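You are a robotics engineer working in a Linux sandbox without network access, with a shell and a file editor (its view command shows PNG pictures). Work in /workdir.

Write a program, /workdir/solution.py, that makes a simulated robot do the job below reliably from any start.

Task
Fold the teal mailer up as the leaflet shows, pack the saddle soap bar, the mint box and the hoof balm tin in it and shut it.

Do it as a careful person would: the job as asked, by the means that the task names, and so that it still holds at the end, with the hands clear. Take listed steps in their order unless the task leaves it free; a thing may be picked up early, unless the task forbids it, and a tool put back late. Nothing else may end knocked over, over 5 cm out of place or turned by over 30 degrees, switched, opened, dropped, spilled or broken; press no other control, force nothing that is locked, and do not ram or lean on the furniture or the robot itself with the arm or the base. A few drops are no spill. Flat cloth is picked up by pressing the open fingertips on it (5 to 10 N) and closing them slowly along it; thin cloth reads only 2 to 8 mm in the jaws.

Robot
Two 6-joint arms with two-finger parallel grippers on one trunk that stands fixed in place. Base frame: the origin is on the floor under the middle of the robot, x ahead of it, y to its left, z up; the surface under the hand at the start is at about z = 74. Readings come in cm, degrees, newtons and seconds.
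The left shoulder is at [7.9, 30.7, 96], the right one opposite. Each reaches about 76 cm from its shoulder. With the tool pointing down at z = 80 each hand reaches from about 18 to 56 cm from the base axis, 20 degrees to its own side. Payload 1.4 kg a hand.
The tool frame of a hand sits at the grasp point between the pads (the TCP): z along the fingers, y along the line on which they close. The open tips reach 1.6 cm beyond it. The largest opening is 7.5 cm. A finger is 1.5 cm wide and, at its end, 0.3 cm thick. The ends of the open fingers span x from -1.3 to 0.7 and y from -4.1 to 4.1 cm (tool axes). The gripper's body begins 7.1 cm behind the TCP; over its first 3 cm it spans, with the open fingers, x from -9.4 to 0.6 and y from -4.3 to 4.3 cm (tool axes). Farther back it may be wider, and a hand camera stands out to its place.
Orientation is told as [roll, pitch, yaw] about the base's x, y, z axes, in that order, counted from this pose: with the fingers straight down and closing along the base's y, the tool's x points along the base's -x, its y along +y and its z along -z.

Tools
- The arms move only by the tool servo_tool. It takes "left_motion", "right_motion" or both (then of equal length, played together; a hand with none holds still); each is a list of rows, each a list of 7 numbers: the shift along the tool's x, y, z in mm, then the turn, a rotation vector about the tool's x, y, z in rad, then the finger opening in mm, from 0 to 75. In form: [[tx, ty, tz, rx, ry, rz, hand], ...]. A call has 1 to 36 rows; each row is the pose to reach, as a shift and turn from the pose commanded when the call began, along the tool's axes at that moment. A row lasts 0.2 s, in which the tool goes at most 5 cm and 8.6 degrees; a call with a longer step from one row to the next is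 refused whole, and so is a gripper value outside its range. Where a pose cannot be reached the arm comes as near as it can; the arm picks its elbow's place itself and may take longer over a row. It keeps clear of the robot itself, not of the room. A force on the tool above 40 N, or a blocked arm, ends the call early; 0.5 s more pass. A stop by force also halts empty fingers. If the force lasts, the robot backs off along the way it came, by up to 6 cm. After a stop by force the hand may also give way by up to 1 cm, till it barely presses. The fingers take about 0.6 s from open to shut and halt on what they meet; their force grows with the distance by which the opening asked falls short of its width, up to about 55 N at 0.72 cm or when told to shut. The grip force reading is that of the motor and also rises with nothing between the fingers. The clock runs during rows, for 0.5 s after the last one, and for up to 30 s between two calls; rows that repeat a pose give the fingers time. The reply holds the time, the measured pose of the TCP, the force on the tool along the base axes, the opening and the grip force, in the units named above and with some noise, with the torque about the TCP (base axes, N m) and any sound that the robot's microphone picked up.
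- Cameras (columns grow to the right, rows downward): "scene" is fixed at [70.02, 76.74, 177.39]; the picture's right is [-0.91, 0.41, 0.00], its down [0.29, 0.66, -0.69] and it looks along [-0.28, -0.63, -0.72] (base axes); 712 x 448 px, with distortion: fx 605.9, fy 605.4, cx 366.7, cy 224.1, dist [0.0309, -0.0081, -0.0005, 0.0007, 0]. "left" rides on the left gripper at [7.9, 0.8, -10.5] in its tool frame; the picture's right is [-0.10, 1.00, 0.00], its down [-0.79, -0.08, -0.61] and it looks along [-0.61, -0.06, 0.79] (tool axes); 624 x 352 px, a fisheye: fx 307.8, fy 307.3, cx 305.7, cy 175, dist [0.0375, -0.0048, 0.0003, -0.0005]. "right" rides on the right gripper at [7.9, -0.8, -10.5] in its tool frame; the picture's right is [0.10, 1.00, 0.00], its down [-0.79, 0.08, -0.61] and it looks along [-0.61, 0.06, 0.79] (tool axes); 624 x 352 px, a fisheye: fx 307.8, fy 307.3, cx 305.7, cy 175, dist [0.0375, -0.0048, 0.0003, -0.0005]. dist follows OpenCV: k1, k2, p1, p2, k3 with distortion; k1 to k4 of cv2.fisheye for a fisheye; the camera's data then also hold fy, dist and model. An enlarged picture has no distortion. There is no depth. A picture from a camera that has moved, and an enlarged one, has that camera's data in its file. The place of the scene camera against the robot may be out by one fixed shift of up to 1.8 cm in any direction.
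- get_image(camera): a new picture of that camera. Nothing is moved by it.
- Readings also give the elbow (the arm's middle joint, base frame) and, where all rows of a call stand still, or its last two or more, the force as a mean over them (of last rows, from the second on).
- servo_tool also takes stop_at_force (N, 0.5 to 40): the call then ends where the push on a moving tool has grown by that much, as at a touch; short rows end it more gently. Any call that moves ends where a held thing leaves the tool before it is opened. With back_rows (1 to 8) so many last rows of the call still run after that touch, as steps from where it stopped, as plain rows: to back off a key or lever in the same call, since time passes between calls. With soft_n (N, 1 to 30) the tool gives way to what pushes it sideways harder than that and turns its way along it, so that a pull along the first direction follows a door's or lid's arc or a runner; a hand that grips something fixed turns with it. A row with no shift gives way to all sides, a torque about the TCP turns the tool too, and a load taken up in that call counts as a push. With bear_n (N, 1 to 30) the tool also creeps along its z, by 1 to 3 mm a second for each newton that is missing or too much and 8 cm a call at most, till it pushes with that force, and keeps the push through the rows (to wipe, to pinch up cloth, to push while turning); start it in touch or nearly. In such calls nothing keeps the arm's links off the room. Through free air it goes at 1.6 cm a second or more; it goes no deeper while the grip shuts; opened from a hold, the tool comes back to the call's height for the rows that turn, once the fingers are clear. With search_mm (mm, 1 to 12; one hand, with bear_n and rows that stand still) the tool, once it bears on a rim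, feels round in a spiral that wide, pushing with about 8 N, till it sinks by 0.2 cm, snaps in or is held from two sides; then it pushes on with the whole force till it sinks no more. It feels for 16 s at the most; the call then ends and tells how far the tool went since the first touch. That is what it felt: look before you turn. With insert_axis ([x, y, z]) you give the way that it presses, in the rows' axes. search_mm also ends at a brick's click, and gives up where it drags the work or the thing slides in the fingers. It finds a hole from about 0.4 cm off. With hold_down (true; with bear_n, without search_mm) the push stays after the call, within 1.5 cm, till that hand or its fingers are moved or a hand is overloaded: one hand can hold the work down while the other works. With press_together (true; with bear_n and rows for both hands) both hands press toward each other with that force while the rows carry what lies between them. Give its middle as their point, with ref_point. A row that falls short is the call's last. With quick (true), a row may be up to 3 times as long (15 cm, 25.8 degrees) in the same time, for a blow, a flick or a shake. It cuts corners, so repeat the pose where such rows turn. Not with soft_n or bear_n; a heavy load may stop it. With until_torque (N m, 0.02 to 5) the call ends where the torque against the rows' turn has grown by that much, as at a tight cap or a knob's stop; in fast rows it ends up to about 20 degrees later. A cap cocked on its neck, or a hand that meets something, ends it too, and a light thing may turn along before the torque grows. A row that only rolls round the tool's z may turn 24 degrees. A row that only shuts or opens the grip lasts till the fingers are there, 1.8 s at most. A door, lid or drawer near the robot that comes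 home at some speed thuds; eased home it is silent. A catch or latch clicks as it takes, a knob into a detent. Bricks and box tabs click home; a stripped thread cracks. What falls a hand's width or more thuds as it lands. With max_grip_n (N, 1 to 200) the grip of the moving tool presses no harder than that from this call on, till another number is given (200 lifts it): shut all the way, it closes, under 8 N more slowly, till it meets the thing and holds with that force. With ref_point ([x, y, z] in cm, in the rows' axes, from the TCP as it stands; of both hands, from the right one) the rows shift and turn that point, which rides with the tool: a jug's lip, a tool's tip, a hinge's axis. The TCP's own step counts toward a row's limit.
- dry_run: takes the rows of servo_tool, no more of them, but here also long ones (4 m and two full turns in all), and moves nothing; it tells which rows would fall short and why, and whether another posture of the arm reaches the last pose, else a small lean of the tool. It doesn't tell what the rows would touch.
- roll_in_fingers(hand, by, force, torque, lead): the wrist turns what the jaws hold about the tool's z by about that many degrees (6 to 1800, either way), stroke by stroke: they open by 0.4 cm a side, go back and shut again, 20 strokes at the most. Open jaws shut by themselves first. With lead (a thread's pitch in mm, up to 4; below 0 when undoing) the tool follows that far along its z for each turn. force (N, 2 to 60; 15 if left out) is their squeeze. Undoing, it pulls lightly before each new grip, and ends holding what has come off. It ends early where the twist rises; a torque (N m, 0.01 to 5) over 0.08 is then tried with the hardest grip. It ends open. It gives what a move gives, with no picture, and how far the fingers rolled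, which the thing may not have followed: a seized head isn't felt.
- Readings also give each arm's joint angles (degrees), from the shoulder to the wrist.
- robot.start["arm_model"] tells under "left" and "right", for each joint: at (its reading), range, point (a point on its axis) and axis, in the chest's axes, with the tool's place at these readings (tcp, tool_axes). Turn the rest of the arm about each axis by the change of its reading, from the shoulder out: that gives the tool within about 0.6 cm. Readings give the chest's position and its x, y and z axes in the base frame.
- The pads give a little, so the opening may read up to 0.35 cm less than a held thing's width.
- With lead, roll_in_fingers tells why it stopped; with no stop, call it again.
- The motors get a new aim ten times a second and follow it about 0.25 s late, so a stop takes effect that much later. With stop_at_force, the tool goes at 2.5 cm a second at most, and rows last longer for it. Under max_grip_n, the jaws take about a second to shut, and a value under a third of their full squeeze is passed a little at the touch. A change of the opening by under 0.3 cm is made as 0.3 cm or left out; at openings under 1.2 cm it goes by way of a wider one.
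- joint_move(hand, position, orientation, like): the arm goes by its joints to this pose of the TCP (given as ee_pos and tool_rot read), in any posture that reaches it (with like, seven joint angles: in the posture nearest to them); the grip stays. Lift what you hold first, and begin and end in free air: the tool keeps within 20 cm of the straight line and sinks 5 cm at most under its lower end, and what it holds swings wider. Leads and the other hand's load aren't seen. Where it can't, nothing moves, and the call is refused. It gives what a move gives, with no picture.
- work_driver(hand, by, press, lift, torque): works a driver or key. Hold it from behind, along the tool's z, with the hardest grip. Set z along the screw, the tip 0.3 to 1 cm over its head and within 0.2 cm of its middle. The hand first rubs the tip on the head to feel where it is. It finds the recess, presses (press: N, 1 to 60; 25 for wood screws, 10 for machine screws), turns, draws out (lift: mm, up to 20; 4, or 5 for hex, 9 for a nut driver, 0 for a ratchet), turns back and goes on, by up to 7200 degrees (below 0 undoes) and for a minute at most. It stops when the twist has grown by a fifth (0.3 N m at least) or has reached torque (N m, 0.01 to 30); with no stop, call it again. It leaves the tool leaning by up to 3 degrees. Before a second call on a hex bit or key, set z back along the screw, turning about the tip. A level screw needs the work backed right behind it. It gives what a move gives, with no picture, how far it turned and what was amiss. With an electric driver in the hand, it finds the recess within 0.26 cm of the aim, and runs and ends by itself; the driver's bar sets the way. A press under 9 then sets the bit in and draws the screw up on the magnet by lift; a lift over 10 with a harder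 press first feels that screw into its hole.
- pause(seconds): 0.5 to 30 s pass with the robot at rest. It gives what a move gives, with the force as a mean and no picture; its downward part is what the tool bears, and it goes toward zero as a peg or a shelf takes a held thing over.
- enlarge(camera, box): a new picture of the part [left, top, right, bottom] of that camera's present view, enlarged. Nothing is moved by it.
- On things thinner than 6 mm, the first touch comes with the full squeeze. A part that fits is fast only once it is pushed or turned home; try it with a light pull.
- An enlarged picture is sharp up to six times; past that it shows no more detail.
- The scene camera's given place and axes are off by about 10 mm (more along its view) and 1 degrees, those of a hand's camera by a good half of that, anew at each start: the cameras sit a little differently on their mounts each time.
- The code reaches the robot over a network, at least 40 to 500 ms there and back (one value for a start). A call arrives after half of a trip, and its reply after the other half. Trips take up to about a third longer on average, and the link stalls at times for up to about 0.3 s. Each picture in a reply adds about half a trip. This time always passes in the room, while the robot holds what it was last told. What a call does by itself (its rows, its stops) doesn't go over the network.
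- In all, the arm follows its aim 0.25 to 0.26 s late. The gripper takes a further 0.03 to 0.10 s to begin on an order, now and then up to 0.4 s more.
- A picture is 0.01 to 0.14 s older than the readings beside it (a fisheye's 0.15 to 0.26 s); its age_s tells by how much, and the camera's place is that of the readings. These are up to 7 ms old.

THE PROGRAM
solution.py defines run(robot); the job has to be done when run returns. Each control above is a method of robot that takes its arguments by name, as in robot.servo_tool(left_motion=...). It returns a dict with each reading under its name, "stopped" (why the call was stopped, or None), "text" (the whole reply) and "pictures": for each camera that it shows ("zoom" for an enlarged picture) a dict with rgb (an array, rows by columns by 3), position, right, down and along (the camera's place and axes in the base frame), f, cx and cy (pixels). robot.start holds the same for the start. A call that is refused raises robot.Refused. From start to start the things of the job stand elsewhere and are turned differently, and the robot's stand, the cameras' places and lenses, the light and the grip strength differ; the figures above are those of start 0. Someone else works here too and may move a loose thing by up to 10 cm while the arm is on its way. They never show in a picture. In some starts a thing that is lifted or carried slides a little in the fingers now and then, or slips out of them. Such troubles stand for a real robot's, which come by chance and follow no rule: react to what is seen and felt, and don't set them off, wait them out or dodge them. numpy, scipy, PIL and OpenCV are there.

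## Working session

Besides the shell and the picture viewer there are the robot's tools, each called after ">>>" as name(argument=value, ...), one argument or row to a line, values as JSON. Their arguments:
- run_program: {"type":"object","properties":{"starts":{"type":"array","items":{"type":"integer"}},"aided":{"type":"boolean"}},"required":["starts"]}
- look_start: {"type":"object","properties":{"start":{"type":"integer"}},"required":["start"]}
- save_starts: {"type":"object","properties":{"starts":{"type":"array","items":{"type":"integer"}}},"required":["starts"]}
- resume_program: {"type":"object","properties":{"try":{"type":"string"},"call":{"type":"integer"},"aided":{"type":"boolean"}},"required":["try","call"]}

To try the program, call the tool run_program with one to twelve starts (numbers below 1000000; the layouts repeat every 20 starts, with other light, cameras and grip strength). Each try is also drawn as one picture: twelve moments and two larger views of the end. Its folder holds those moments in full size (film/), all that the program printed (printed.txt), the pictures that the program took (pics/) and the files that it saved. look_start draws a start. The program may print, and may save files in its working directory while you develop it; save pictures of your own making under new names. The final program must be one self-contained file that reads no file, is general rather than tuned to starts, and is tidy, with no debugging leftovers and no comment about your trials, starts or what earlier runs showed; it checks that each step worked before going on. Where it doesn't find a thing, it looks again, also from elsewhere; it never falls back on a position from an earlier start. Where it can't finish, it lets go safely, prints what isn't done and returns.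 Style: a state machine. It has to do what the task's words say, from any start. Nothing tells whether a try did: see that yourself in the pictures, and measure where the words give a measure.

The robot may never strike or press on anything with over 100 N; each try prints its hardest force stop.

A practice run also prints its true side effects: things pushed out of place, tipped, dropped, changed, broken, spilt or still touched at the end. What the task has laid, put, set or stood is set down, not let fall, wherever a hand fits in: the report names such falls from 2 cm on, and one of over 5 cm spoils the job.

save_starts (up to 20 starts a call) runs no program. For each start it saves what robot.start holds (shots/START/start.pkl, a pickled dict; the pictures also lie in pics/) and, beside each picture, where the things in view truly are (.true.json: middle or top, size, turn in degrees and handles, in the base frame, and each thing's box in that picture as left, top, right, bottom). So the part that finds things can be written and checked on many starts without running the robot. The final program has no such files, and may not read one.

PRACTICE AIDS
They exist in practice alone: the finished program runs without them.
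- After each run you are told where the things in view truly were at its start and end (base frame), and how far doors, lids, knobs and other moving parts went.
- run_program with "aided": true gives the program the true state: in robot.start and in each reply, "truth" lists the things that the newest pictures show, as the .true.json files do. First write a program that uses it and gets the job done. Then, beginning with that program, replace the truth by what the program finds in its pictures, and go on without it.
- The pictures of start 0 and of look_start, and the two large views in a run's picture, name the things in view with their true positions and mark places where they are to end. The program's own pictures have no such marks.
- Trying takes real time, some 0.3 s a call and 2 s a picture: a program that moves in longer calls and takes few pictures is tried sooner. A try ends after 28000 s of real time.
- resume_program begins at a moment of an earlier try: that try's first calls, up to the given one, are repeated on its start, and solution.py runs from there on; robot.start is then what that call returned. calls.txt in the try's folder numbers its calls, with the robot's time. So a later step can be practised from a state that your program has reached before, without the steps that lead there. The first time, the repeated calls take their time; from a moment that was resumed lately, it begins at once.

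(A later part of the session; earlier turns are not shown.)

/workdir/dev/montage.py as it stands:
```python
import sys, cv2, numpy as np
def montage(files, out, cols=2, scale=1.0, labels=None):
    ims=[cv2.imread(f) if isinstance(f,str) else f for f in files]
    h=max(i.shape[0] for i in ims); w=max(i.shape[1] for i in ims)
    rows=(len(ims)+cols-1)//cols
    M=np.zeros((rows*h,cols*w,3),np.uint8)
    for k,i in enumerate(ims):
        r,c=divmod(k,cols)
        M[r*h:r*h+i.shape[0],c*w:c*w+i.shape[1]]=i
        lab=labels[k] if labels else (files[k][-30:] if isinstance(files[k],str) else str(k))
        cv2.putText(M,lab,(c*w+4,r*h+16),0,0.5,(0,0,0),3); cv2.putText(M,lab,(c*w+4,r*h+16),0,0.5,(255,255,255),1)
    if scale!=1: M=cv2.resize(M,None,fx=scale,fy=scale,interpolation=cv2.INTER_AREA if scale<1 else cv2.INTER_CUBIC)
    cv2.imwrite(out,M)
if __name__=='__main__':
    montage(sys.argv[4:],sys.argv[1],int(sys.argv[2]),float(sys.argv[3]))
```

View /workdir/view/a.png

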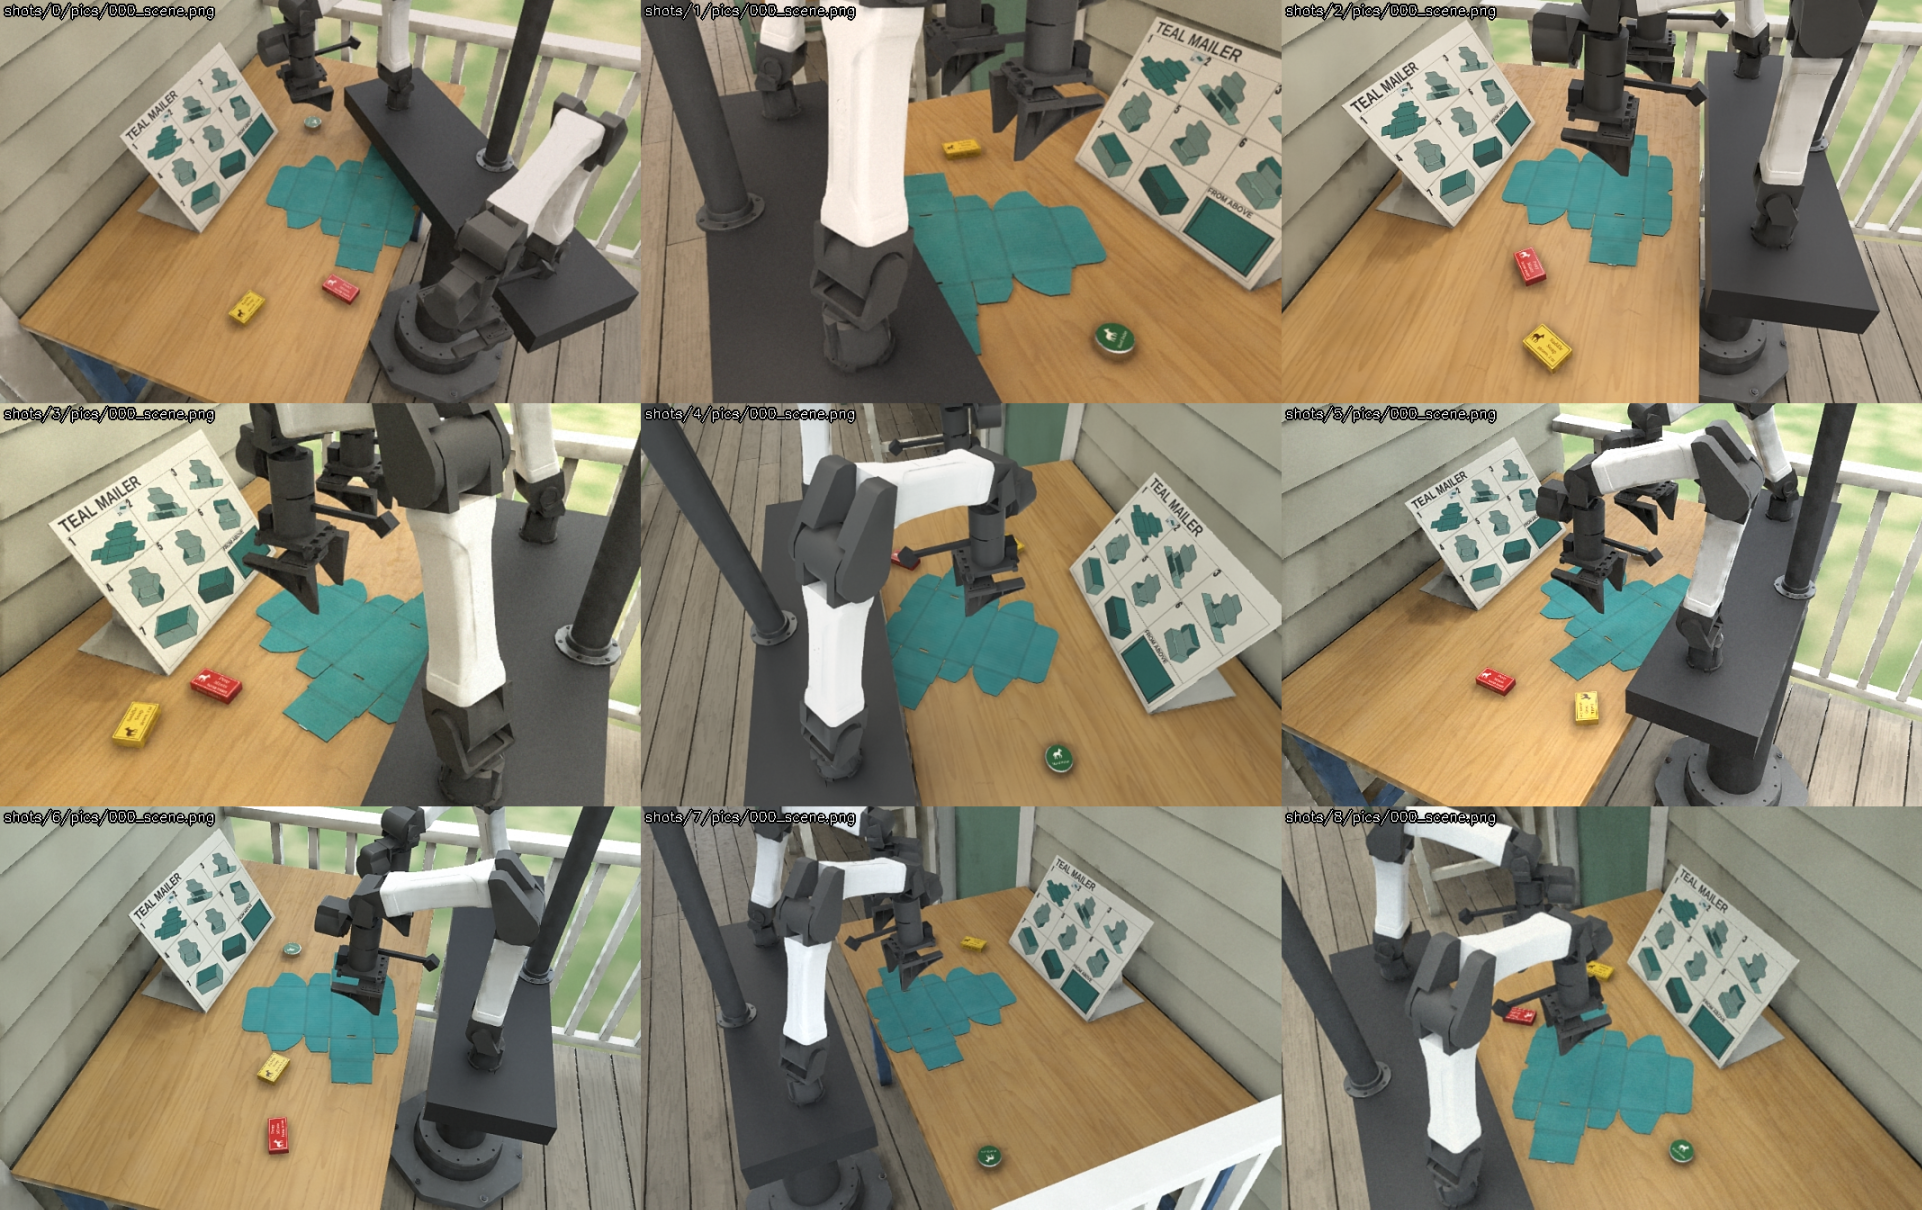

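View /workdir/view/b.png

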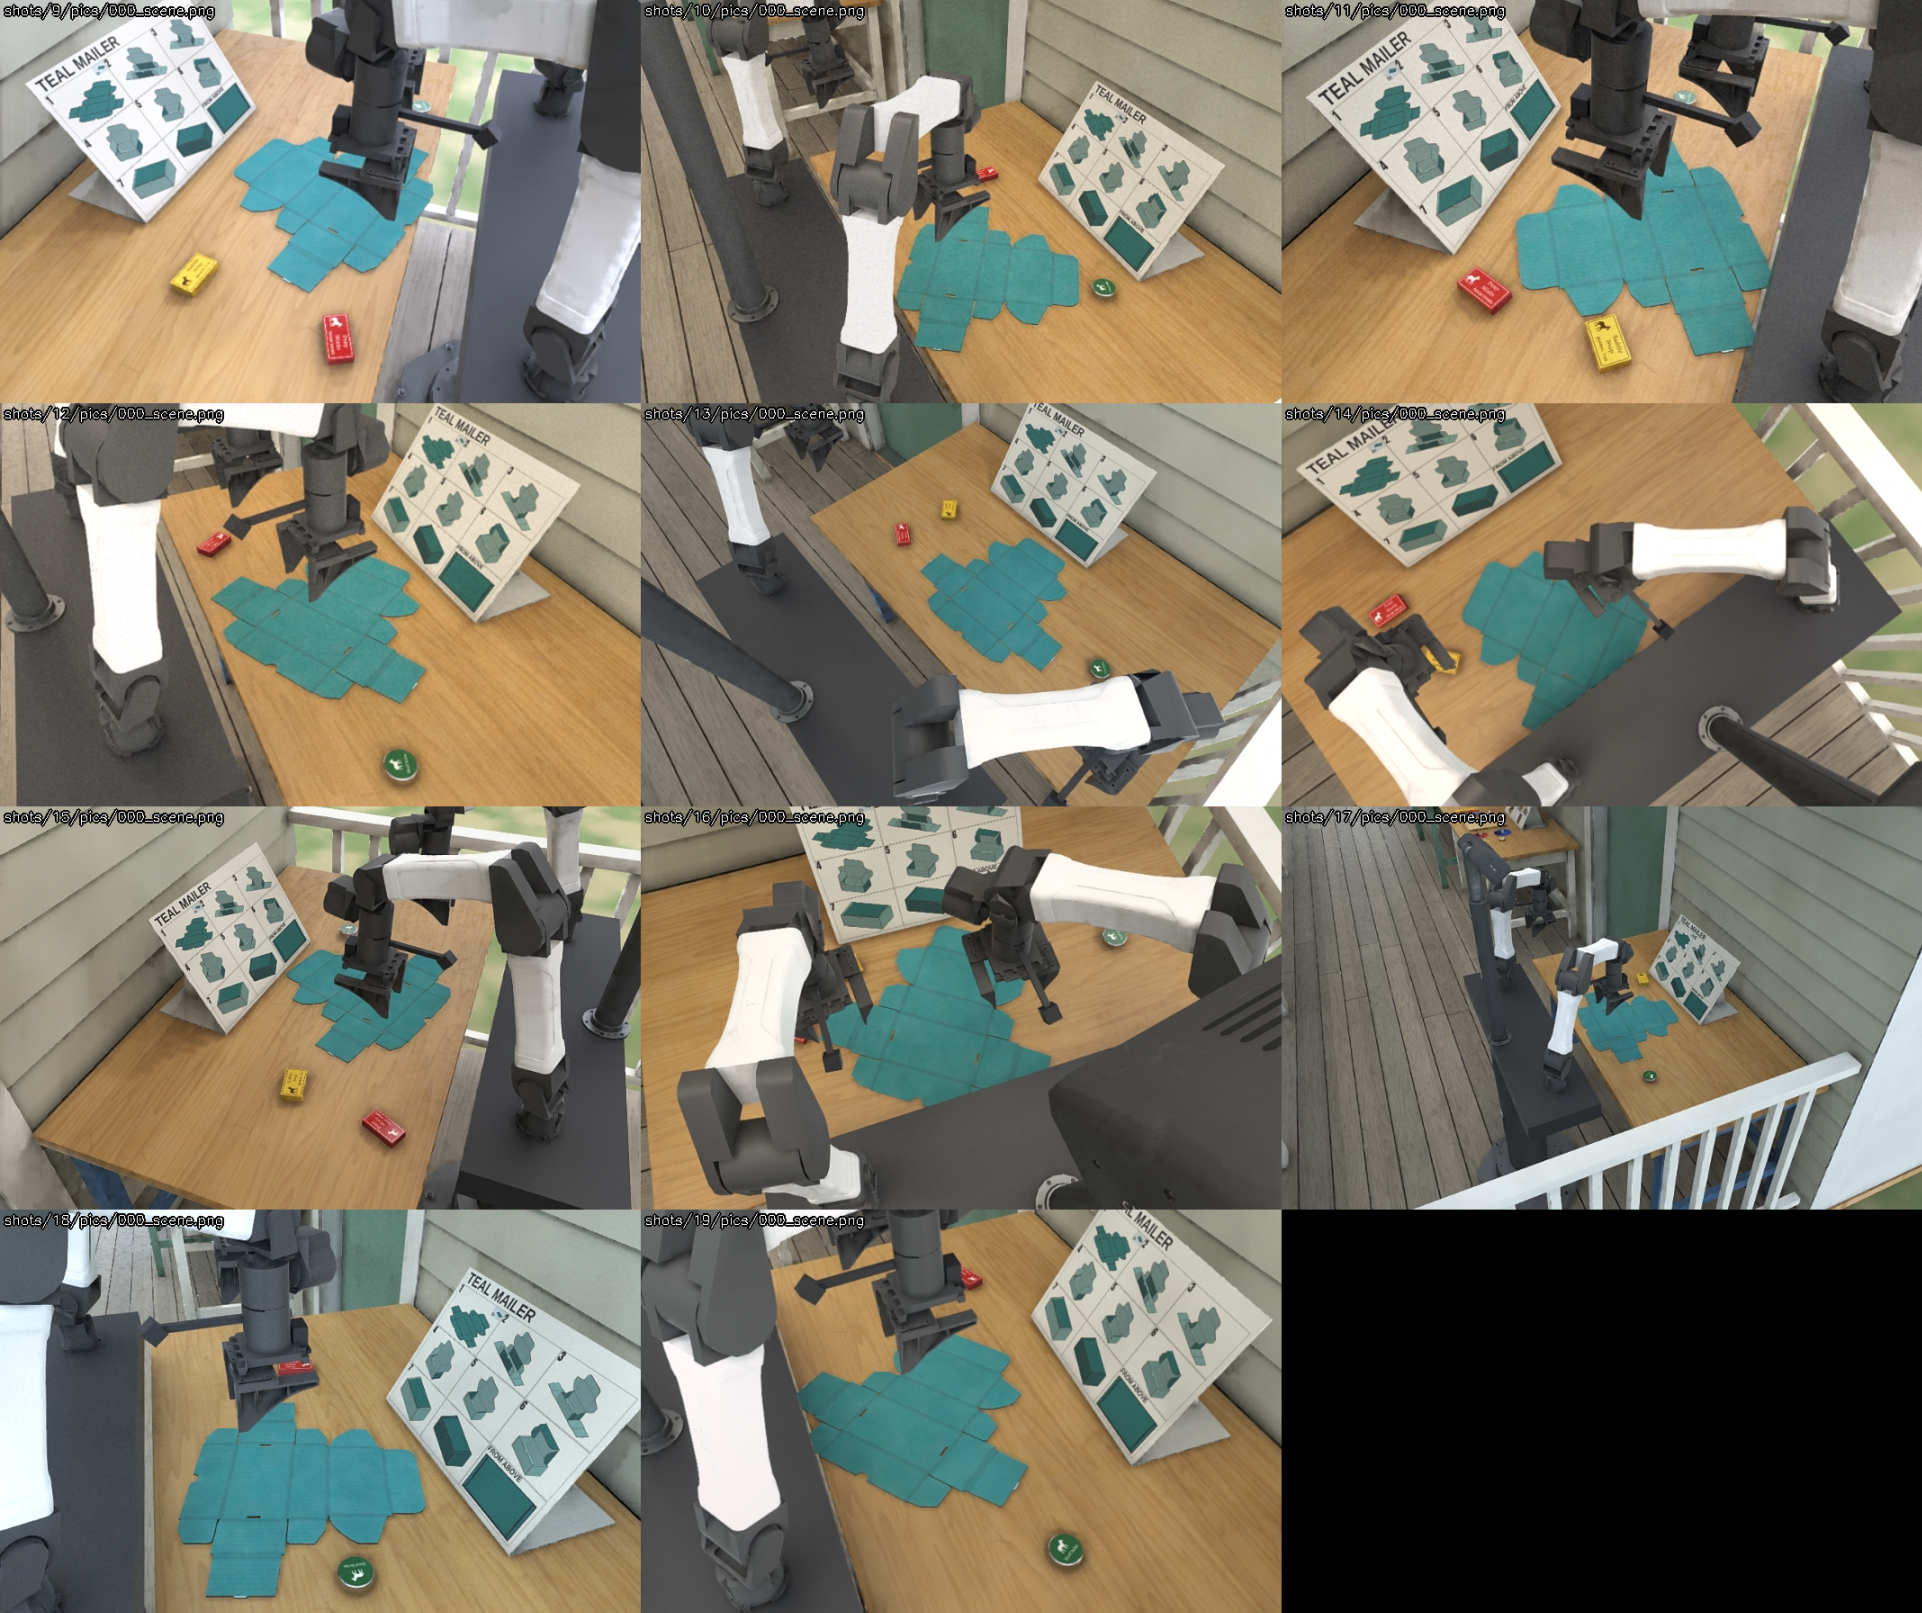

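```bash
cd /workdir; cat > solution.py <<'EOF'
from PIL import Image
def run(robot):
    print(dir(robot))
    r=robot.enlarge(camera='scene', box=[20,10,310,285])
    print(r['text']); print({k:v for k,v in r['pictures']['zoom'].items() if k!='rgb'}, r['pictures']['zoom']['rgb'].shape)
    for b in ([40,70,160,170],[110,20,230,120],[170,0,290,100],[90,130,210,230],[150,80,270,180],[120,170,240,270],[190,90,310,200],[90,55,140,100]):
        r=robot.enlarge(camera='scene', box=b)
    r=robot.enlarge(camera='scene', box=[250,150,560,410])
    print(r.keys())
    print(r.get('truth'))
EOF
```

```text
(no output)
```

>>> run_program(
  starts=[11],
  aided=true,
)

```text
start 11: the program ran to its end; ended at 8 s after 10 calls; force stops 0; side effects: none; picture: runs/002_start11/film.png
truly, at the start (base frame, cm): teal mailer middle [31.3, 6.3, 74.1], turned -56.0 degrees; saddle soap bar middle [34.2, 30.8, 74.9], turned 131.0 degrees; teal mailer inside top [31.7, 6.5, 74.3], turned -56.0 degrees; mint box middle [54.5, 30.1, 74.8], turned 165.0 degrees; hoof balm tin middle [41.6, -27.8, 74.9], turned -82.0 degrees; teal mailer front wall middle [24.5, 1.7, 74.1], turned to 0.0 degrees (shut 90.0, open 0.0); teal mailer right front ear middle [30.8, -7.6, 74.1], turned to -0.0 degrees (shut 90.0, open 0.0); teal mailer left back ear middle [31.9, 20.2, 74.1], turned to 0.0 degrees (shut 90.0, open 0.0); teal mailer right outer wall middle [38.3, -4.1, 74.1], turned to -0.0 degrees (shut 90.0, open 0.0); teal mailer left lid wing middle [39.2, 24.2, 74.1], turned to 0.0 degrees (shut 90.0, open 0.0); teal mailer left outer wall middle [24.4, 16.7, 74.1], turned to -0.0 degrees (shut 90.0, open 0.0); teal mailer right wall top middle [40.2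, -7.0, 74.1], turned to -0.0 degrees (shut 90.0, open 0.0); teal mailer left wall top middle [22.5, 19.6, 74.1], turned to -0.0 degrees (shut 90.0, open 0.0); teal mailer back wall middle [38.3, 10.9, 74.1], turned to -0.0 degrees (shut 90.0, open 0.0); teal mailer left inner wall middle [20.6, 22.4, 74.1], turned to -0.0 degrees (shut 90.0, open 0.0); teal mailer left front ear middle [18.3, 11.2, 74.1], turned to -0.0 degrees (shut 90.0, open 0.0)
truly, at the end (base frame, cm): teal mailer middle [31.3, 6.3, 74.1], turned -56.0 degrees; saddle soap bar middle [34.2, 30.8, 74.9], turned 131.0 degrees; teal mailer inside top [31.7, 6.5, 74.3], turned -56.0 degrees; mint box middle [54.5, 30.1, 74.8], turned 165.0 degrees; hoof balm tin middle [41.6, -27.8, 74.9], turned -82.0 degrees; teal mailer front wall middle [24.5, 1.7, 74.1], turned to 0.0 degrees (shut 90.0, open 0.0); teal mailer right front ear middle [30.8, -7.6, 74.1], turned to -0.0 degrees (shut 90.0, open 0.0); teal mailer left back ear middle [31.9, 20.2, 74.1], turned to 0.0 degrees (shut 90.0, open 0.0); teal mailer right outer wall middle [38.3, -4.1, 74.1], turned to -0.0 degrees (shut 90.0, open 0.0); teal mailer left lid wing middle [39.2, 24.2, 74.1], turned to 0.0 degrees (shut 90.0, open 0.0); teal mailer left outer wall middle [24.4, 16.7, 74.1], turned to -0.0 degrees (shut 90.0, open 0.0); teal mailer right wall top middle [40.2, -7.0, 74.1], turned to -0.0 degrees (shut 90.0, open 0.0); teal mailer left wall top middle [22.5, 19.6, 74.1], turned to -0.0 degrees (shut 90.0, open 0.0); teal mailer back wall middle [38.3, 10.9, 74.1], turned to -0.0 degrees (shut 90.0, open 0.0); teal mailer left inner wall middle [20.6, 22.4, 74.1], turned to -0.0 degrees (shut 90.0, open 0.0); teal mailer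 left front ear middle [18.3, 11.2, 74.1], turned to -0.0 degrees (shut 90.0, open 0.0)
truly, parts that move: teal mailer front wall turns from 90 (shut) to 0 (open) degrees: 0 at the start, 0 to 0 on the way, 0 at the end; teal mailer right front ear turns from 90 (shut) to 0 (open) degrees: -0 at the start, -0 to -0 on the way, -0 at the end; teal mailer left back ear turns from 90 (shut) to 0 (open) degrees: 0 at the start, 0 to 0 on the way, 0 at the end; teal mailer right outer wall turns from 90 (shut) to 0 (open) degrees: -0 at the start, -0 to -0 on the way, -0 at the end; teal mailer left lid wing turns from 90 (shut) to 0 (open) degrees: 0 at the start, 0 to 0 on the way, 0 at the end; teal mailer left outer wall turns from 90 (shut) to 0 (open) degrees: -0 at the start, -0 to -0 on the way, -0 at the end; teal mailer right wall top turns from 90 (shut) to 0 (open) degrees: -0 at the start, -0 to -0 on the way, -0 at the end; teal mailer left wall top turns from 90 (shut) to 0 (open) degrees: -0 at the start, -0 to -0 on the way, -0 at the end
'top': [31.7, 6.5, 74.3], 'size': [14.2, 7.6], 'yaw': -56.0}, {'name': 'mint box', 'centre': [54.5, 30.1, 74.8], 'size': [7.6, 4.0, 1.7], 'yaw': 165.0, 'tilt': 0, 'foot_top_z': [74.0, 75.7]}, {'name': 'hoof balm tin', 'centre': [41.6, -27.8, 74.9], 'size': [5.0, 5.0, 1.8], 'yaw': -82.0, 'tilt': 0, 'foot_top_z': [74.0, 75.8]}, {'name': 'teal mailer front wall', 'centre': [24.5, 1.7, 74.1], 'moves': 'turns', 'axis': [-0.56, 0.83, 0.0], 'pivot': [27.1, 3.5, 74.1], 'now': 0.0, 'shut_open': [90.0, 0.0]}, {'name': 'teal mailer right front ear', 'centre': [30.8, -7.6, 74.1], 'handles': [[32.1, -8.8, 74.1]], 'moves': 'turns', 'axis': [-0.83, -0.56, 0.0], 'pivot': [29.4, -5.8, 74.1], 'now': -0.0, 'shut_open': [90.0, 0.0]}, {'name':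 'teal mailer left back ear', 'centre': [31.9, 20.2, 74.1], 'handles': [[30.6, 21.4, 74.1]], 'moves': 'turns', 'axis': [0.83, 0.56, 0.0], 'pivot': [33.3, 18.4, 74.1], 'now': 0.0, 'shut_open': [90.0, 0.0]}, {'name': 'teal mailer right outer wall', 'centre': [38.3, -4.1, 74.1], 'moves': 'turns', 'axis': [-0.83, -0.56, 0.0], 'pivot': [36.5, -1.4, 74.1], 'now': -0.0, 'shut_open': [90.0, 0.0]}, {'name': 'teal mailer left lid wing', 'centre': [39.2, 24.2, 74.1], 'handles': [[38.7, 26.6, 74.1]], 'moves': 'turns', 'axis': [0.83, 0.56, 0.0], 'pivot': [40.3, 22.2, 74.1], 'now': 0.0, 'shut_open': [90.0, 0.0]}, {'name': 'teal mailer left outer wall', 'centre': [24.4, 16.7, 74.1], 'moves': 'turns', 'axis': [0.83, 0.56, 0.0], 'pivot': [26.2, 14.1, 74.1], 'now': -0.0, 'shut_open': [90.0, 0.0]}, {'name': 'teal mailer right wall top', 'centre': [40.2, -7.0, 74.1], 'moves': 'turns', 'axis': [-0.83, -0.56, 0.0], 'pivot': [40.0, -6.7, 74.1], 'now': -0.0, 'shut_open': [90.0, 0.0]}, {'name': 'teal mailer left wall top', 'centre': [22.5, 19.6, 74.1], 'moves': 'turns', 'axis': [0.83, 0.56, 0.0], 'pivot': [22.7, 19.3, 74.1], 'now': -0.0, 'shut_open': [90.0, 0.0]}, {'name': 'teal mailer back wall', 'centre': [38.3, 10.9, 74.1], 'moves': 'turns', 'axis': [0.56, -0.83, 0.0], 'pivot': [35.6, 9.2, 74.1], 'now': -0.0, 'shut_open': [90.0, 0.0]}, {'name': 'teal mailer left inner wall', 'centre': [20.6, 22.4, 74.1], 'handles': [[19.3, 24.4, 74.1]], 'moves': 'turns', 'axis': [0.83, 0.56, 0.0], 'pivot': [22.3, 19.9, 74.1], 'now': -0.0, 'shut_open': [90.0, 0.0]}, {'name': 'teal mailer left front ear', 'centre': [18.3, 11.2, 74.1], 'handles': [[17.7, 12.8, 74.1]], 'moves': 'turns', 'axis': [0.83, 0.56, 0.0], 'pivot': [19.4, 9.1, 74.1], 'now': -0.0, 'shut_open': [90.0, 0.0]}]
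```

```bash
cd /workdir; ls -R runs | head -60; head -c 1500 runs/002_start11/printed.txt; cat runs/002_start11/calls.txt
```

```text
runs:
002_start11

runs/002_start11:
calls.txt
film
film.png
pics
printed.txt
solution.py

runs/002_start11/film:
00_0s.png
01_0s.png
02_0s.png
03_6s.png
04_6s.png
05_6s.png
06_6s.png
07_6s.png
08_6s.png
09_8s.png
10_8s.png
11_8s.png

runs/002_start11/pics:
000_left.json
000_left.png
000_right.json
000_right.png
000_scene.json
000_scene.png
001_zoom.json
001_zoom.png
002_zoom.json
002_zoom.png
003_zoom.json
003_zoom.png
004_zoom.json
004_zoom.png
005_zoom.json
005_zoom.png
006_zoom.json
006_zoom.png
007_zoom.json
007_zoom.png
008_zoom.json
008_zoom.png
010_zoom.json
010_zoom.png
011_zoom.json
011_zoom.png
['Refused', '__class__', '__delattr__', '__dict__', '__dir__', '__doc__', '__eq__', '__firstlineno__', '__format__', '__ge__', '__getattr__', '__getattribute__', '__getstate__', '__gt__', '__hash__', '__init__', '__init_subclass__', '__le__', '__lt__', '__module__', '__ne__', '__new__', '__reduce__', '__reduce_ex__', '__repr__', '__setattr__', '__sizeof__', '__static_attributes__', '__str__', '__subclasshook__', '__weakref__', '_answer', '_n', 'start']
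1.64 times; it has an f, cx and cy of its own
{'position': array([ 19.61,  63.96, 140.77]), 'right': array([-0.923 , -0.3847,  0.    ]), 'down': array([-0.2799,  0.6717, -0.6859]), 'along': array([ 0.2639, -0.6331, -0.7277]), 'f': 936.7, 'cx': 595.6, 'cy': 349.1, 'age_s': 0.075} (449, 712, 3)
dict_keys(['stopped', 'text', '1.73 times; it has an f, cx and cy of its own', 'truth', 'pictures'])
[{'name': 'teal mailer', 'centre': [31.3, 6.3, 74.1], 'size': [18.6, 10.3, 0.3], 'yaw': -56.0, 'tilt': 0, 'foot_top_z': [74.0, 74.3]}, {'name': 'saddle soap bar', 'centre': [34.2, 30.8, 74.9], 'size': [7.2, 4.4, 1.8], 'yaw': 131.0, 'tilt': 0, 'foot_top_z': [74.0, 75.8]}, {'name': 'teal mailer inside', 'top': [31.7, 6.5, 74.3], 'size': [14.2, 7.6], 'yaw': -56.0}, {'name': 'mint box', 'centre': [54.5, 30.1, 74.8], 'size': [7.6, 4.0, 1.7], 'yaw': 165.0, 'tilt': 0, 'foot_top_z': [74.0, 75.7]}, {'name': 'hoof balm tin', 'centre': [41.6, -27.8, 74.9], 'size': [5.0, 5.0, 1.8], 'yaw': -82.0, 'tilt': 0, 'foot_top_z': [74.0, 75.8]}, {'name': 'teal ma1 0.3 s enlarge
2 1.0 s enlarge
3 1.7 s enlarge
4 2.6 s enlarge
5 3.3 s enlarge
6 4.1 s enlarge
7 4.9 s enlarge
8 5.7 s enlarge
9 6.4 s enlarge
10 7.2 s enlarge
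```

```bash
cd /workdir; python3 dev/montage.py view/a.png 3 0.9 runs/002_start11/pics/00[1-8]_zoom.png runs/002_start11/pics/010_zoom.png
```

```text
(no output)
```

View /workdir/view/a.png

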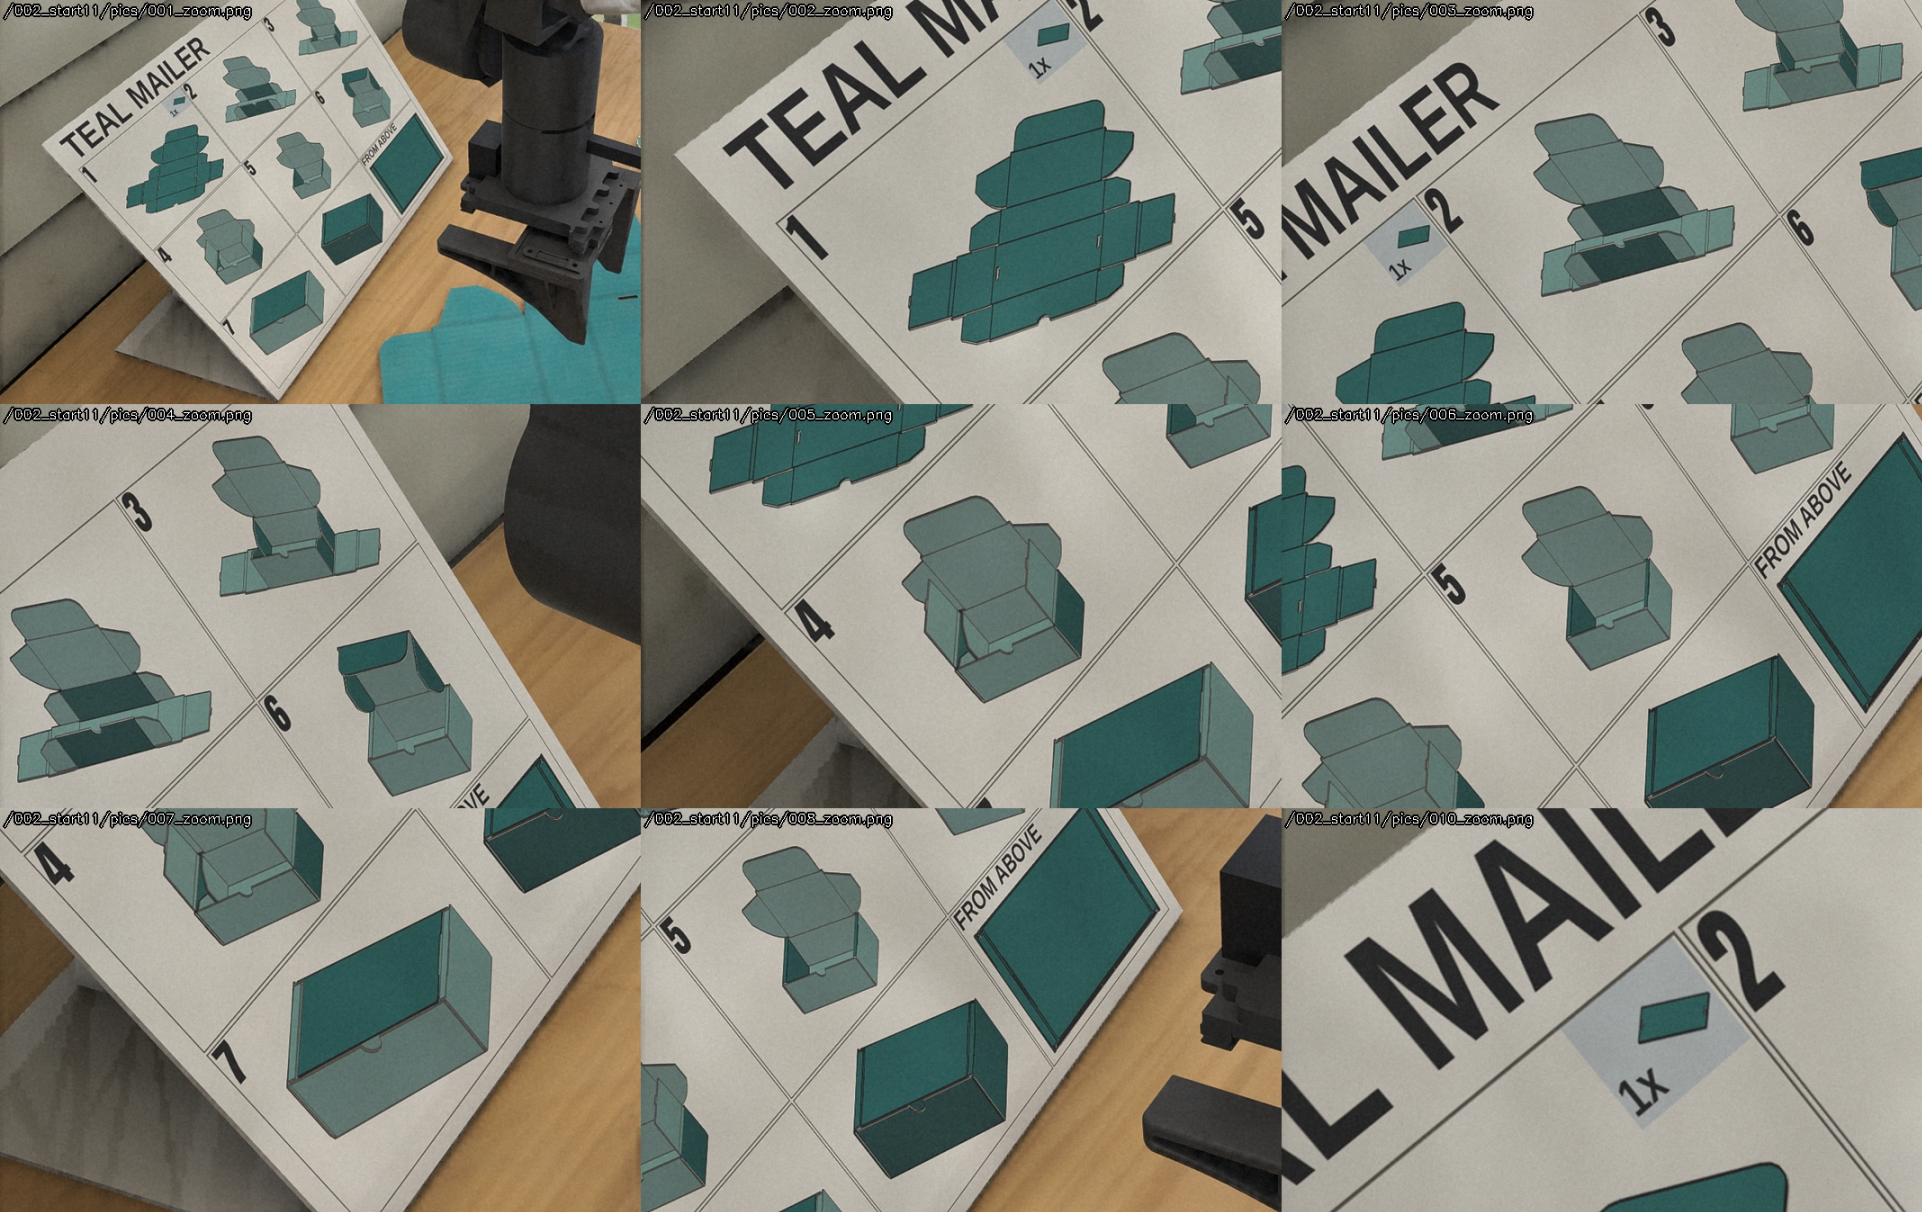

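View /workdir/runs/002_start11/pics/011_zoom.png

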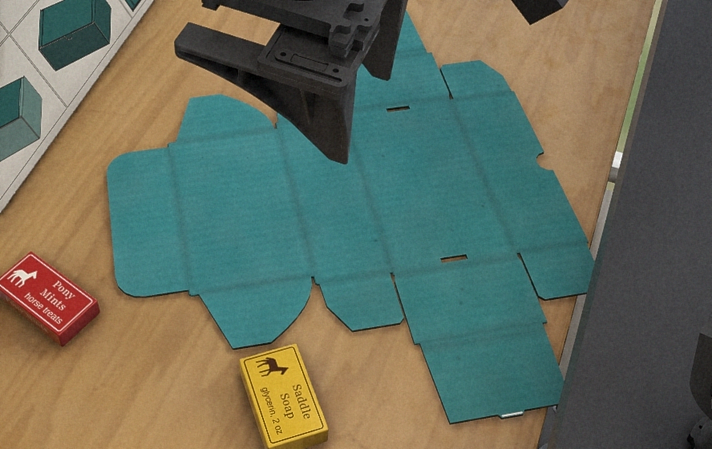

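```bash
cd /workdir; python3 - <<'EOF'
import json,pickle,numpy as np, collections
acc=collections.defaultdict(lambda: collections.defaultdict(list))
for s in range(20):
    T={}
    for c in ['scene','right','left']:
        for t in json.load(open(f'shots/{s}/pics/000_{c}.true.json'))['things']: T.setdefault(t['name'],t)
    m=T['teal mailer']; c=np.array(m['centre']); a=np.radians(m['yaw'])
    # refine yaw by parts
    far=[n for n in T if n.endswith('tuck flap') or n.endswith(' lid')]
    if far:
        d=np.array(T[far[-1]]['centre'])-c; a=np.arctan2(d[1],d[0])-np.pi/2
    R=np.array([[np.cos(a),np.sin(a),0],[-np.sin(a),np.cos(a),0],[0,0,1]])
    c[2]=74
    for n,t in T.items():
        for k in ['centre','pivot','top']:
            if k in t and n.startswith('teal'): acc[n][k].append(R@(np.array(t[k])-c))
        if 'handles' in t: acc[n]['handle'].append(R@(np.array(t['handles'][0])-c))
        if 'axis' in t: acc[n]['axis'].append(R@(np.array(t['axis'])))
    out=[]
    for n in ['saddle soap bar','mint box','hoof balm tin','mailer leaflet']:
        if n in T: out.append((n[:6],np.round(R@(np.array(T[n]['centre'])-c),1)[:2].tolist(),round((T[n]['yaw']-np.degrees(a)+180)%360-180)))
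    print(s,round(np.degrees(a),1),'robot',np.round(R@(np.array([0,0,74])-c),1)[:2],out)
for n in sorted(acc):
    print(n, len(acc[n].get('centre',[])), {k:np.round(np.mean(v,0),2).tolist() for k,v in acc[n].items()})
EOF
```

```text
0 -127.3 robot [  6.4 -24.4] [('saddle', [-38.5, 20.2], -20), ('mint b', [-29.0, 1.6], -111), ('hoof b', [26.0, 23.2], -177), ('mailer', [1.6, 45.1], -10)]
1 -104.8 robot [  1.5 -22.5] [('saddle', [-29.9, 9.1], 99), ('mint b', [-28.8, -9.4], -36), ('hoof b', [23.6, 21.6], 143)]
2 -88.0 robot [  8.  -34.5] [('saddle', [-41.5, 8.4], -125), ('mint b', [-25.4, 15.6], -147), ('hoof b', [28.3, 7.5], 44)]
3 -106.2 robot [  7.  -24.2] [('saddle', [-38.5, 19.5], 31), ('mint b', [-25.5, 16.5], -78), ('hoof b', [39.7, 13.5], -31)]
4 -127.1 robot [ 18.7 -21.6] [('saddle', [-31.6, 7.0], 59), ('mint b', [-15.7, -17.4], 83), ('hoof b', [22.0, 33.6], 121)]
5 -108.0 robot [ 21.4 -22.8] [('saddle', [-26.7, -11.8], -132), ('mint b', [-34.9, 7.5], -75), ('hoof b', [21.7, 18.0], 35)]
6 -78.0 robot [  4.2 -39.1] [('saddle', [-19.6, 17.8], -26), ('mint b', [-36.6, 15.2], 7), ('hoof b', [21.9, 16.6], 64)]
7 -90.0 robot [ -1.  -38.3] [('saddle', [-22.2, 26.4], 42), ('mint b', [-31.1, 14.2], 168), ('hoof b', [50.7, -1.8], -108)]
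8 -123.0 robot [ 13.7 -33.3] [('saddle', [-33.7, 0.7], 72), ('mint b', [-14.7, -16.1], -94), ('hoof b', [17.3, 25.4], 54)]
9 -107.0 robot [  8.9 -37.9] [('saddle', [-30.9, 13.2], 8), ('mint b', [-26.9, -13.5], -139), ('hoof b', [36.1, 4.7], 41)]
10 -128.1 robot [ 23.2 -29.1] [('saddle', [-30.9, -9.3], -176), ('mint b', [-35.3, 1.3], -55), ('hoof b', [2.6, 32.2], -164)]
11 -56.0 robot [-12.3 -29.5] [('saddle', [-18.7, 16.1], -173), ('mint b', [-6.8, 32.5], -139), ('hoof b', [34.0, -10.5], -26)]
12 -62.0 robot [-29.1 -27.9] [('saddle', [-18.8, 31.4], -37), ('mint b', [-35.0, 8.9], -84), ('hoof b', [28.2, -14.9], 132)]
13 -85.0 robot [-10.3 -45.4] [('saddle', [-32.2, 17.9], 130), ('mint b', [-35.8, 1.0], -36), ('hoof b', [32.7, 5.4], 138)]
14 -61.1 robot [ -2.1 -28.1] [('saddle', [-17.1, 26.0], 105), ('mint b', [-12.3, 41.5], -28), ('hoof b', [29.9, -21.4], 23)]
15 -107.0 robot [  7.1 -40.8] [('saddle', [-34.6, 0.2], 30), ('mint b', [-32.4, -20.3], 82), ('hoof b', [18.4, 25.3], -76)]
16 -124.0 robot [ 25.9 -18.1] [('saddle', [-22.9, 10.5], -135), ('mint b', [-28.2, -4.2], -3), ('hoof b', [29.4, 33.7], 128)]
17 -94.9 robot [  6.7 -40.9] [('saddle', [-23.4, 23.1], -10), ('mint b', [-31.5, -1.6], -120), ('hoof b', [33.3, 2.7], -60)]
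18 -107.0 robot [  5.4 -33.7] [('saddle', [-45.5, -5.3], 105), ('mint b', [-35.6, 3.9], -86), ('hoof b', [19.5, 15.5], -80)]
19 -55.0 robot [-21.9 -22.6] [('saddle', [-12.2, 25.0], 127), ('mint b', [-14.8, 44.7], 165), ('hoof b', [34.2, -6.6], 81)]
teal mailer 20 {'centre': [0.0, 0.0, 0.1]}
teal mailer back wall 16 {'centre': [0.01, 8.32, 0.1], 'pivot': [-0.0, 5.15, 0.1], 'axis': [1.0, 0.0, 0.0]}
teal mailer front wall 14 {'centre': [0.01, -8.26, 0.1], 'pivot': [0.0, -5.14, 0.1], 'axis': [-1.0, 0.0, 0.0]}
teal mailer inside 0 {'top': [0.01, 0.41, 0.3]}
teal mailer left back ear 10 {'centre': [-11.25, 8.16, 0.1], 'pivot': [-8.99, 8.37, 0.1], 'handle': [-12.93, 7.78, 0.1], 'axis': [-0.0, 1.0, 0.0]}
teal mailer left front ear 16 {'centre': [-11.25, -8.14, 0.1], 'pivot': [-8.98, -8.37, 0.1], 'handle': [-12.94, -7.76, 0.1], 'axis': [0.0, 1.0, 0.0]}
teal mailer left inner wall 15 {'centre': [-19.36, 0.01, 0.1], 'pivot': [-16.3, 0.0, 0.1], 'handle': [-21.71, 0.02, 0.1], 'axis': [-0.0, 1.0, 0.0]}
teal mailer left lid wing 6 {'centre': [-10.52, 16.43, 0.1], 'pivot': [-8.21, 16.27, 0.1], 'handle': [-12.81, 17.39, 0.1], 'axis': [-0.0, 1.0, 0.0]}
teal mailer left outer wall 16 {'centre': [-12.49, 0.01, 0.1], 'pivot': [-9.32, 0.03, 0.1], 'axis': [-0.0, 1.0, 0.0]}
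teal mailer left wall top 15 {'centre': [-15.97, 0.01, 0.1], 'pivot': [-15.62, -0.01, 0.1], 'axis': [-0.0, 1.0, 0.0]}
teal mailer lid 7 {'centre': [0.0, 16.43, 0.1], 'pivot': [0.01, 11.44, 0.1], 'axis': [1.0, 0.0, 0.0]}
teal mailer right back ear 16 {'centre': [11.27, 8.16, 0.1], 'pivot': [8.99, 8.38, 0.1], 'handle': [12.95, 7.78, 0.1], 'axis': [0.0, -1.0, 0.0]}
teal mailer right front ear 15 {'centre': [11.25, -8.16, 0.1], 'pivot': [8.99, -8.38, 0.1], 'handle': [12.94, -7.78, 0.1], 'axis': [-0.0, -1.0, 0.0]}
teal mailer right inner wall 16 {'centre': [19.39, -0.0, 0.1], 'pivot': [16.3, -0.01, 0.1], 'handle': [21.73, -0.01, 0.1], 'axis': [-0.0, -1.0, 0.0]}
teal mailer right lid wing 10 {'centre': [10.51, 16.43, 0.1], 'pivot': [8.21, 16.28, 0.1], 'handle': [12.79, 17.42, 0.1], 'axis': [0.0, -1.0, 0.0]}
teal mailer right outer wall 20 {'centre': [12.5, 0.01, 0.1], 'pivot': [9.34, 0.01, 0.1], 'axis': [0.0, -1.0, 0.0]}
teal mailer right wall top 19 {'centre': [16.0, 0.0, 0.1], 'pivot': [15.65, -0.0, 0.1], 'axis': [0.0, -1.0, 0.0]}
teal mailer tuck flap 1 {'centre': [0.0, 24.26, 0.1], 'pivot': [-0.02, 21.48, 0.1], 'handle': [-0.01, 26.26, 0.1], 'axis': [1.0, 0.01, 0.0]}
```

```bash
cd /workdir; cat > solution.py <<'EOF'
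import time
def run(robot):
    for b in ([270,140,430,240],[400,140,520,230],[270,200,430,310],[380,210,500,310],[310,130,500,310]):
        r=robot.enlarge(camera='scene', box=b)
    t=time.time()
    r=robot.servo_tool(left_motion=[[0,0,0,0,0,0,0]]*4)
    print(r['text'], r.keys(), r['pictures'].keys(), type(r['pictures']), time.time()-t)
    t=time.time()
    r=robot.pause(seconds=0.5)
    print(r['text'], r.keys(), r['pictures'].keys(), time.time()-t, len(r.get('truth',[])))
    r=robot.get_image(camera='left')
    print(r['text'], r.keys(), r['pictures'].keys(), time.time()-t, len(r.get('truth',[])))
    r=robot.dry_run(left_motion=[[0,0,300,0,0,0,0],[-600,0,300,0,0,0,0]])
    print(r)
EOF
```

```text
(no output)
```

>>> run_program(
  starts=[13],
  aided=true,
)

```text
start 13: the program ran to its end; ended at 4 s after 9 calls; force stops 0; side effects: none; picture: runs/003_start13/film.png
truly, at the start (base frame, cm): teal mailer middle [46.1, -6.3, 74.1], turned -85.0 degrees; saddle soap bar middle [61.1, 27.3, 74.9], turned 45.0 degrees; teal mailer inside top [46.5, -6.3, 74.3], turned -85.0 degrees; mint box middle [44.0, 29.5, 74.8], turned -121.0 degrees; hoof balm tin middle [54.3, -38.4, 74.9], turned 53.0 degrees; teal mailer right inner wall middle [47.7, -25.6, 74.1], turned to -0.0 degrees (shut 90.0, open 0.0); teal mailer right front ear middle [38.9, -18.2, 74.1], turned to -0.0 degrees (shut 90.0, open 0.0); teal mailer right wall top middle [47.4, -22.2, 74.1], turned to -0.0 degrees (shut 90.0, open 0.0); teal mailer right outer wall middle [47.1, -18.7, 74.1], turned to -0.0 degrees (shut 90.0, open 0.0)
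truly, at the end (base frame, cm): teal mailer middle [46.1, -6.3, 74.1], turned -85.0 degrees; saddle soap bar middle [61.1, 27.3, 74.9], turned 45.0 degrees; teal mailer inside top [46.5, -6.3, 74.3], turned -85.0 degrees; mint box middle [44.0, 29.5, 74.8], turned -121.0 degrees; hoof balm tin middle [54.3, -38.4, 74.9], turned 53.0 degrees; teal mailer right inner wall middle [47.7, -25.6, 74.1], turned to -0.0 degrees (shut 90.0, open 0.0); teal mailer right front ear middle [38.9, -18.2, 74.1], turned to -0.0 degrees (shut 90.0, open 0.0); teal mailer right wall top middle [47.4, -22.2, 74.1], turned to -0.0 degrees (shut 90.0, open 0.0); teal mailer right outer wall middle [47.1, -18.7, 74.1], turned to -0.0 degrees (shut 90.0, open 0.0)
truly, parts that move: teal mailer right inner wall turns from 90 (shut) to 0 (open) degrees: -0 at the start, -0 to -0 on the way, -0 at the end; teal mailer right front ear turns from 90 (shut) to 0 (open) degrees: -0 at the start, -0 to -0 on the way, -0 at the end; teal mailer right wall top turns from 90 (shut) to 0 (open) degrees: -0 at the start, -0 to -0 on the way, -0 at the end; teal mailer right outer wall turns from 90 (shut) to 0 (open) degrees: -0 at the start, -0 to -0 on the way, -0 at the end
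01, 96.0]
chest axes: [[1.0, 0.0, 0.0], [0.0, 1.0, 0.0], [0.0, 0.0, 1.0]] dict_keys(['stopped', 'text', 'time', 'left_ee_pos', 'left_tool_rot', 'left_contact_force', 'left_mean force', 'left_torque', 'left_finger_gap', 'left_finger_force', 'left_joint angles', 'left_elbow', 'right_ee_pos', 'right_tool_rot', 'right_contact_force', 'right_mean force', 'right_torque', 'right_finger_gap', 'right_finger_force', 'right_joint angles', 'right_elbow', 'chest position', 'chest axes', 'truth', 'pictures']) dict_keys([]) 0.916297435760498 9
taken dict_keys(['stopped', 'text', 'taken', 'truth', 'pictures']) dict_keys(['left']) 1.8137845993041992 9
{'stopped': None, 'text': "left hand would fall short: row 2 (row 2: the arm can't take that pose from this posture; short by 42.8 cm and 0.0 degrees; no clear posture reaches the last pose from here)", 'left hand would fall short': "row 2 (row 2: the arm can't take that pose from this posture; short by 42.8 cm and 0.0 degrees; no clear posture reaches the last pose from here)", 'truth': [{'name': 'teal mailer', 'centre': [46.1, -6.3, 74.1], 'size': [18.6, 10.3, 0.3], 'yaw': -85.0, 'tilt': 0, 'foot_top_z': [74.0, 74.3]}, {'name': 'saddle soap bar', 'centre': [61.1, 27.3, 74.9], 'size': [7.2, 4.4, 1.8], 'yaw': 45.0, 'tilt': 0, 'foot_top_z': [74.0, 75.8]}, {'name': 'teal mailer inside', 'top': [46.5, -6.3, 74.3], 'size': [14.2, 7.6], 'yaw': -85.0}, {'name': 'mint box', 'centre': [44.0, 29.5, 74.8], 'size': [7.6, 4.0, 1.7], 'yaw': -121.0, 'tilt': 0, 'foot_top_z': [74.0, 75.7]}, {'name': 'hoof balm tin', 'centre': [54.3, -38.4, 74.9], 'size': [5.0, 5.0, 1.8], 'yaw': 53.0, 'tilt': 0, 'foot_top_z': [74.0, 75.8]}, {'name': 'teal mailer right inner wall', 'centre': [47.7, -25.6, 74.1], 'handles': [[47.9, -27.9, 74.1]], 'moves': 'turns', 'axis': [-1.0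, -0.08, 0.0], 'pivot': [47.5, -22.5, 74.1], 'now': -0.0, 'shut_open': [90.0, 0.0]}, {'name': 'teal mailer right front ear', 'centre': [38.9, -18.2, 74.1], 'handles': [[39.4, -19.8, 74.1]], 'moves': 'turns', 'axis': [-1.0, -0.08, 0.0], 'pivot': [38.5, -16.0, 74.1], 'now': -0.0, 'shut_open': [90.0, 0.0]}, {'name': 'teal mailer right wall top', 'centre': [47.4, -22.2, 74.1], 'moves': 'turns', 'axis': [-1.0, -0.08, 0.0], 'pivot': [47.4, -21.9, 74.1], 'now': -0.0, 'shut_open': [90.0, 0.0]}, {'name': 'teal mailer right outer wall', 'centre': [47.1, -18.7, 74.1], 'moves': 'turns', 'axis': [-1.0, -0.08, 0.0], 'pivot': [46.9, -15.6, 74.1], 'now': -0.0, 'shut_open': [90.0, 0.0]}], 'pictures': {}}
```

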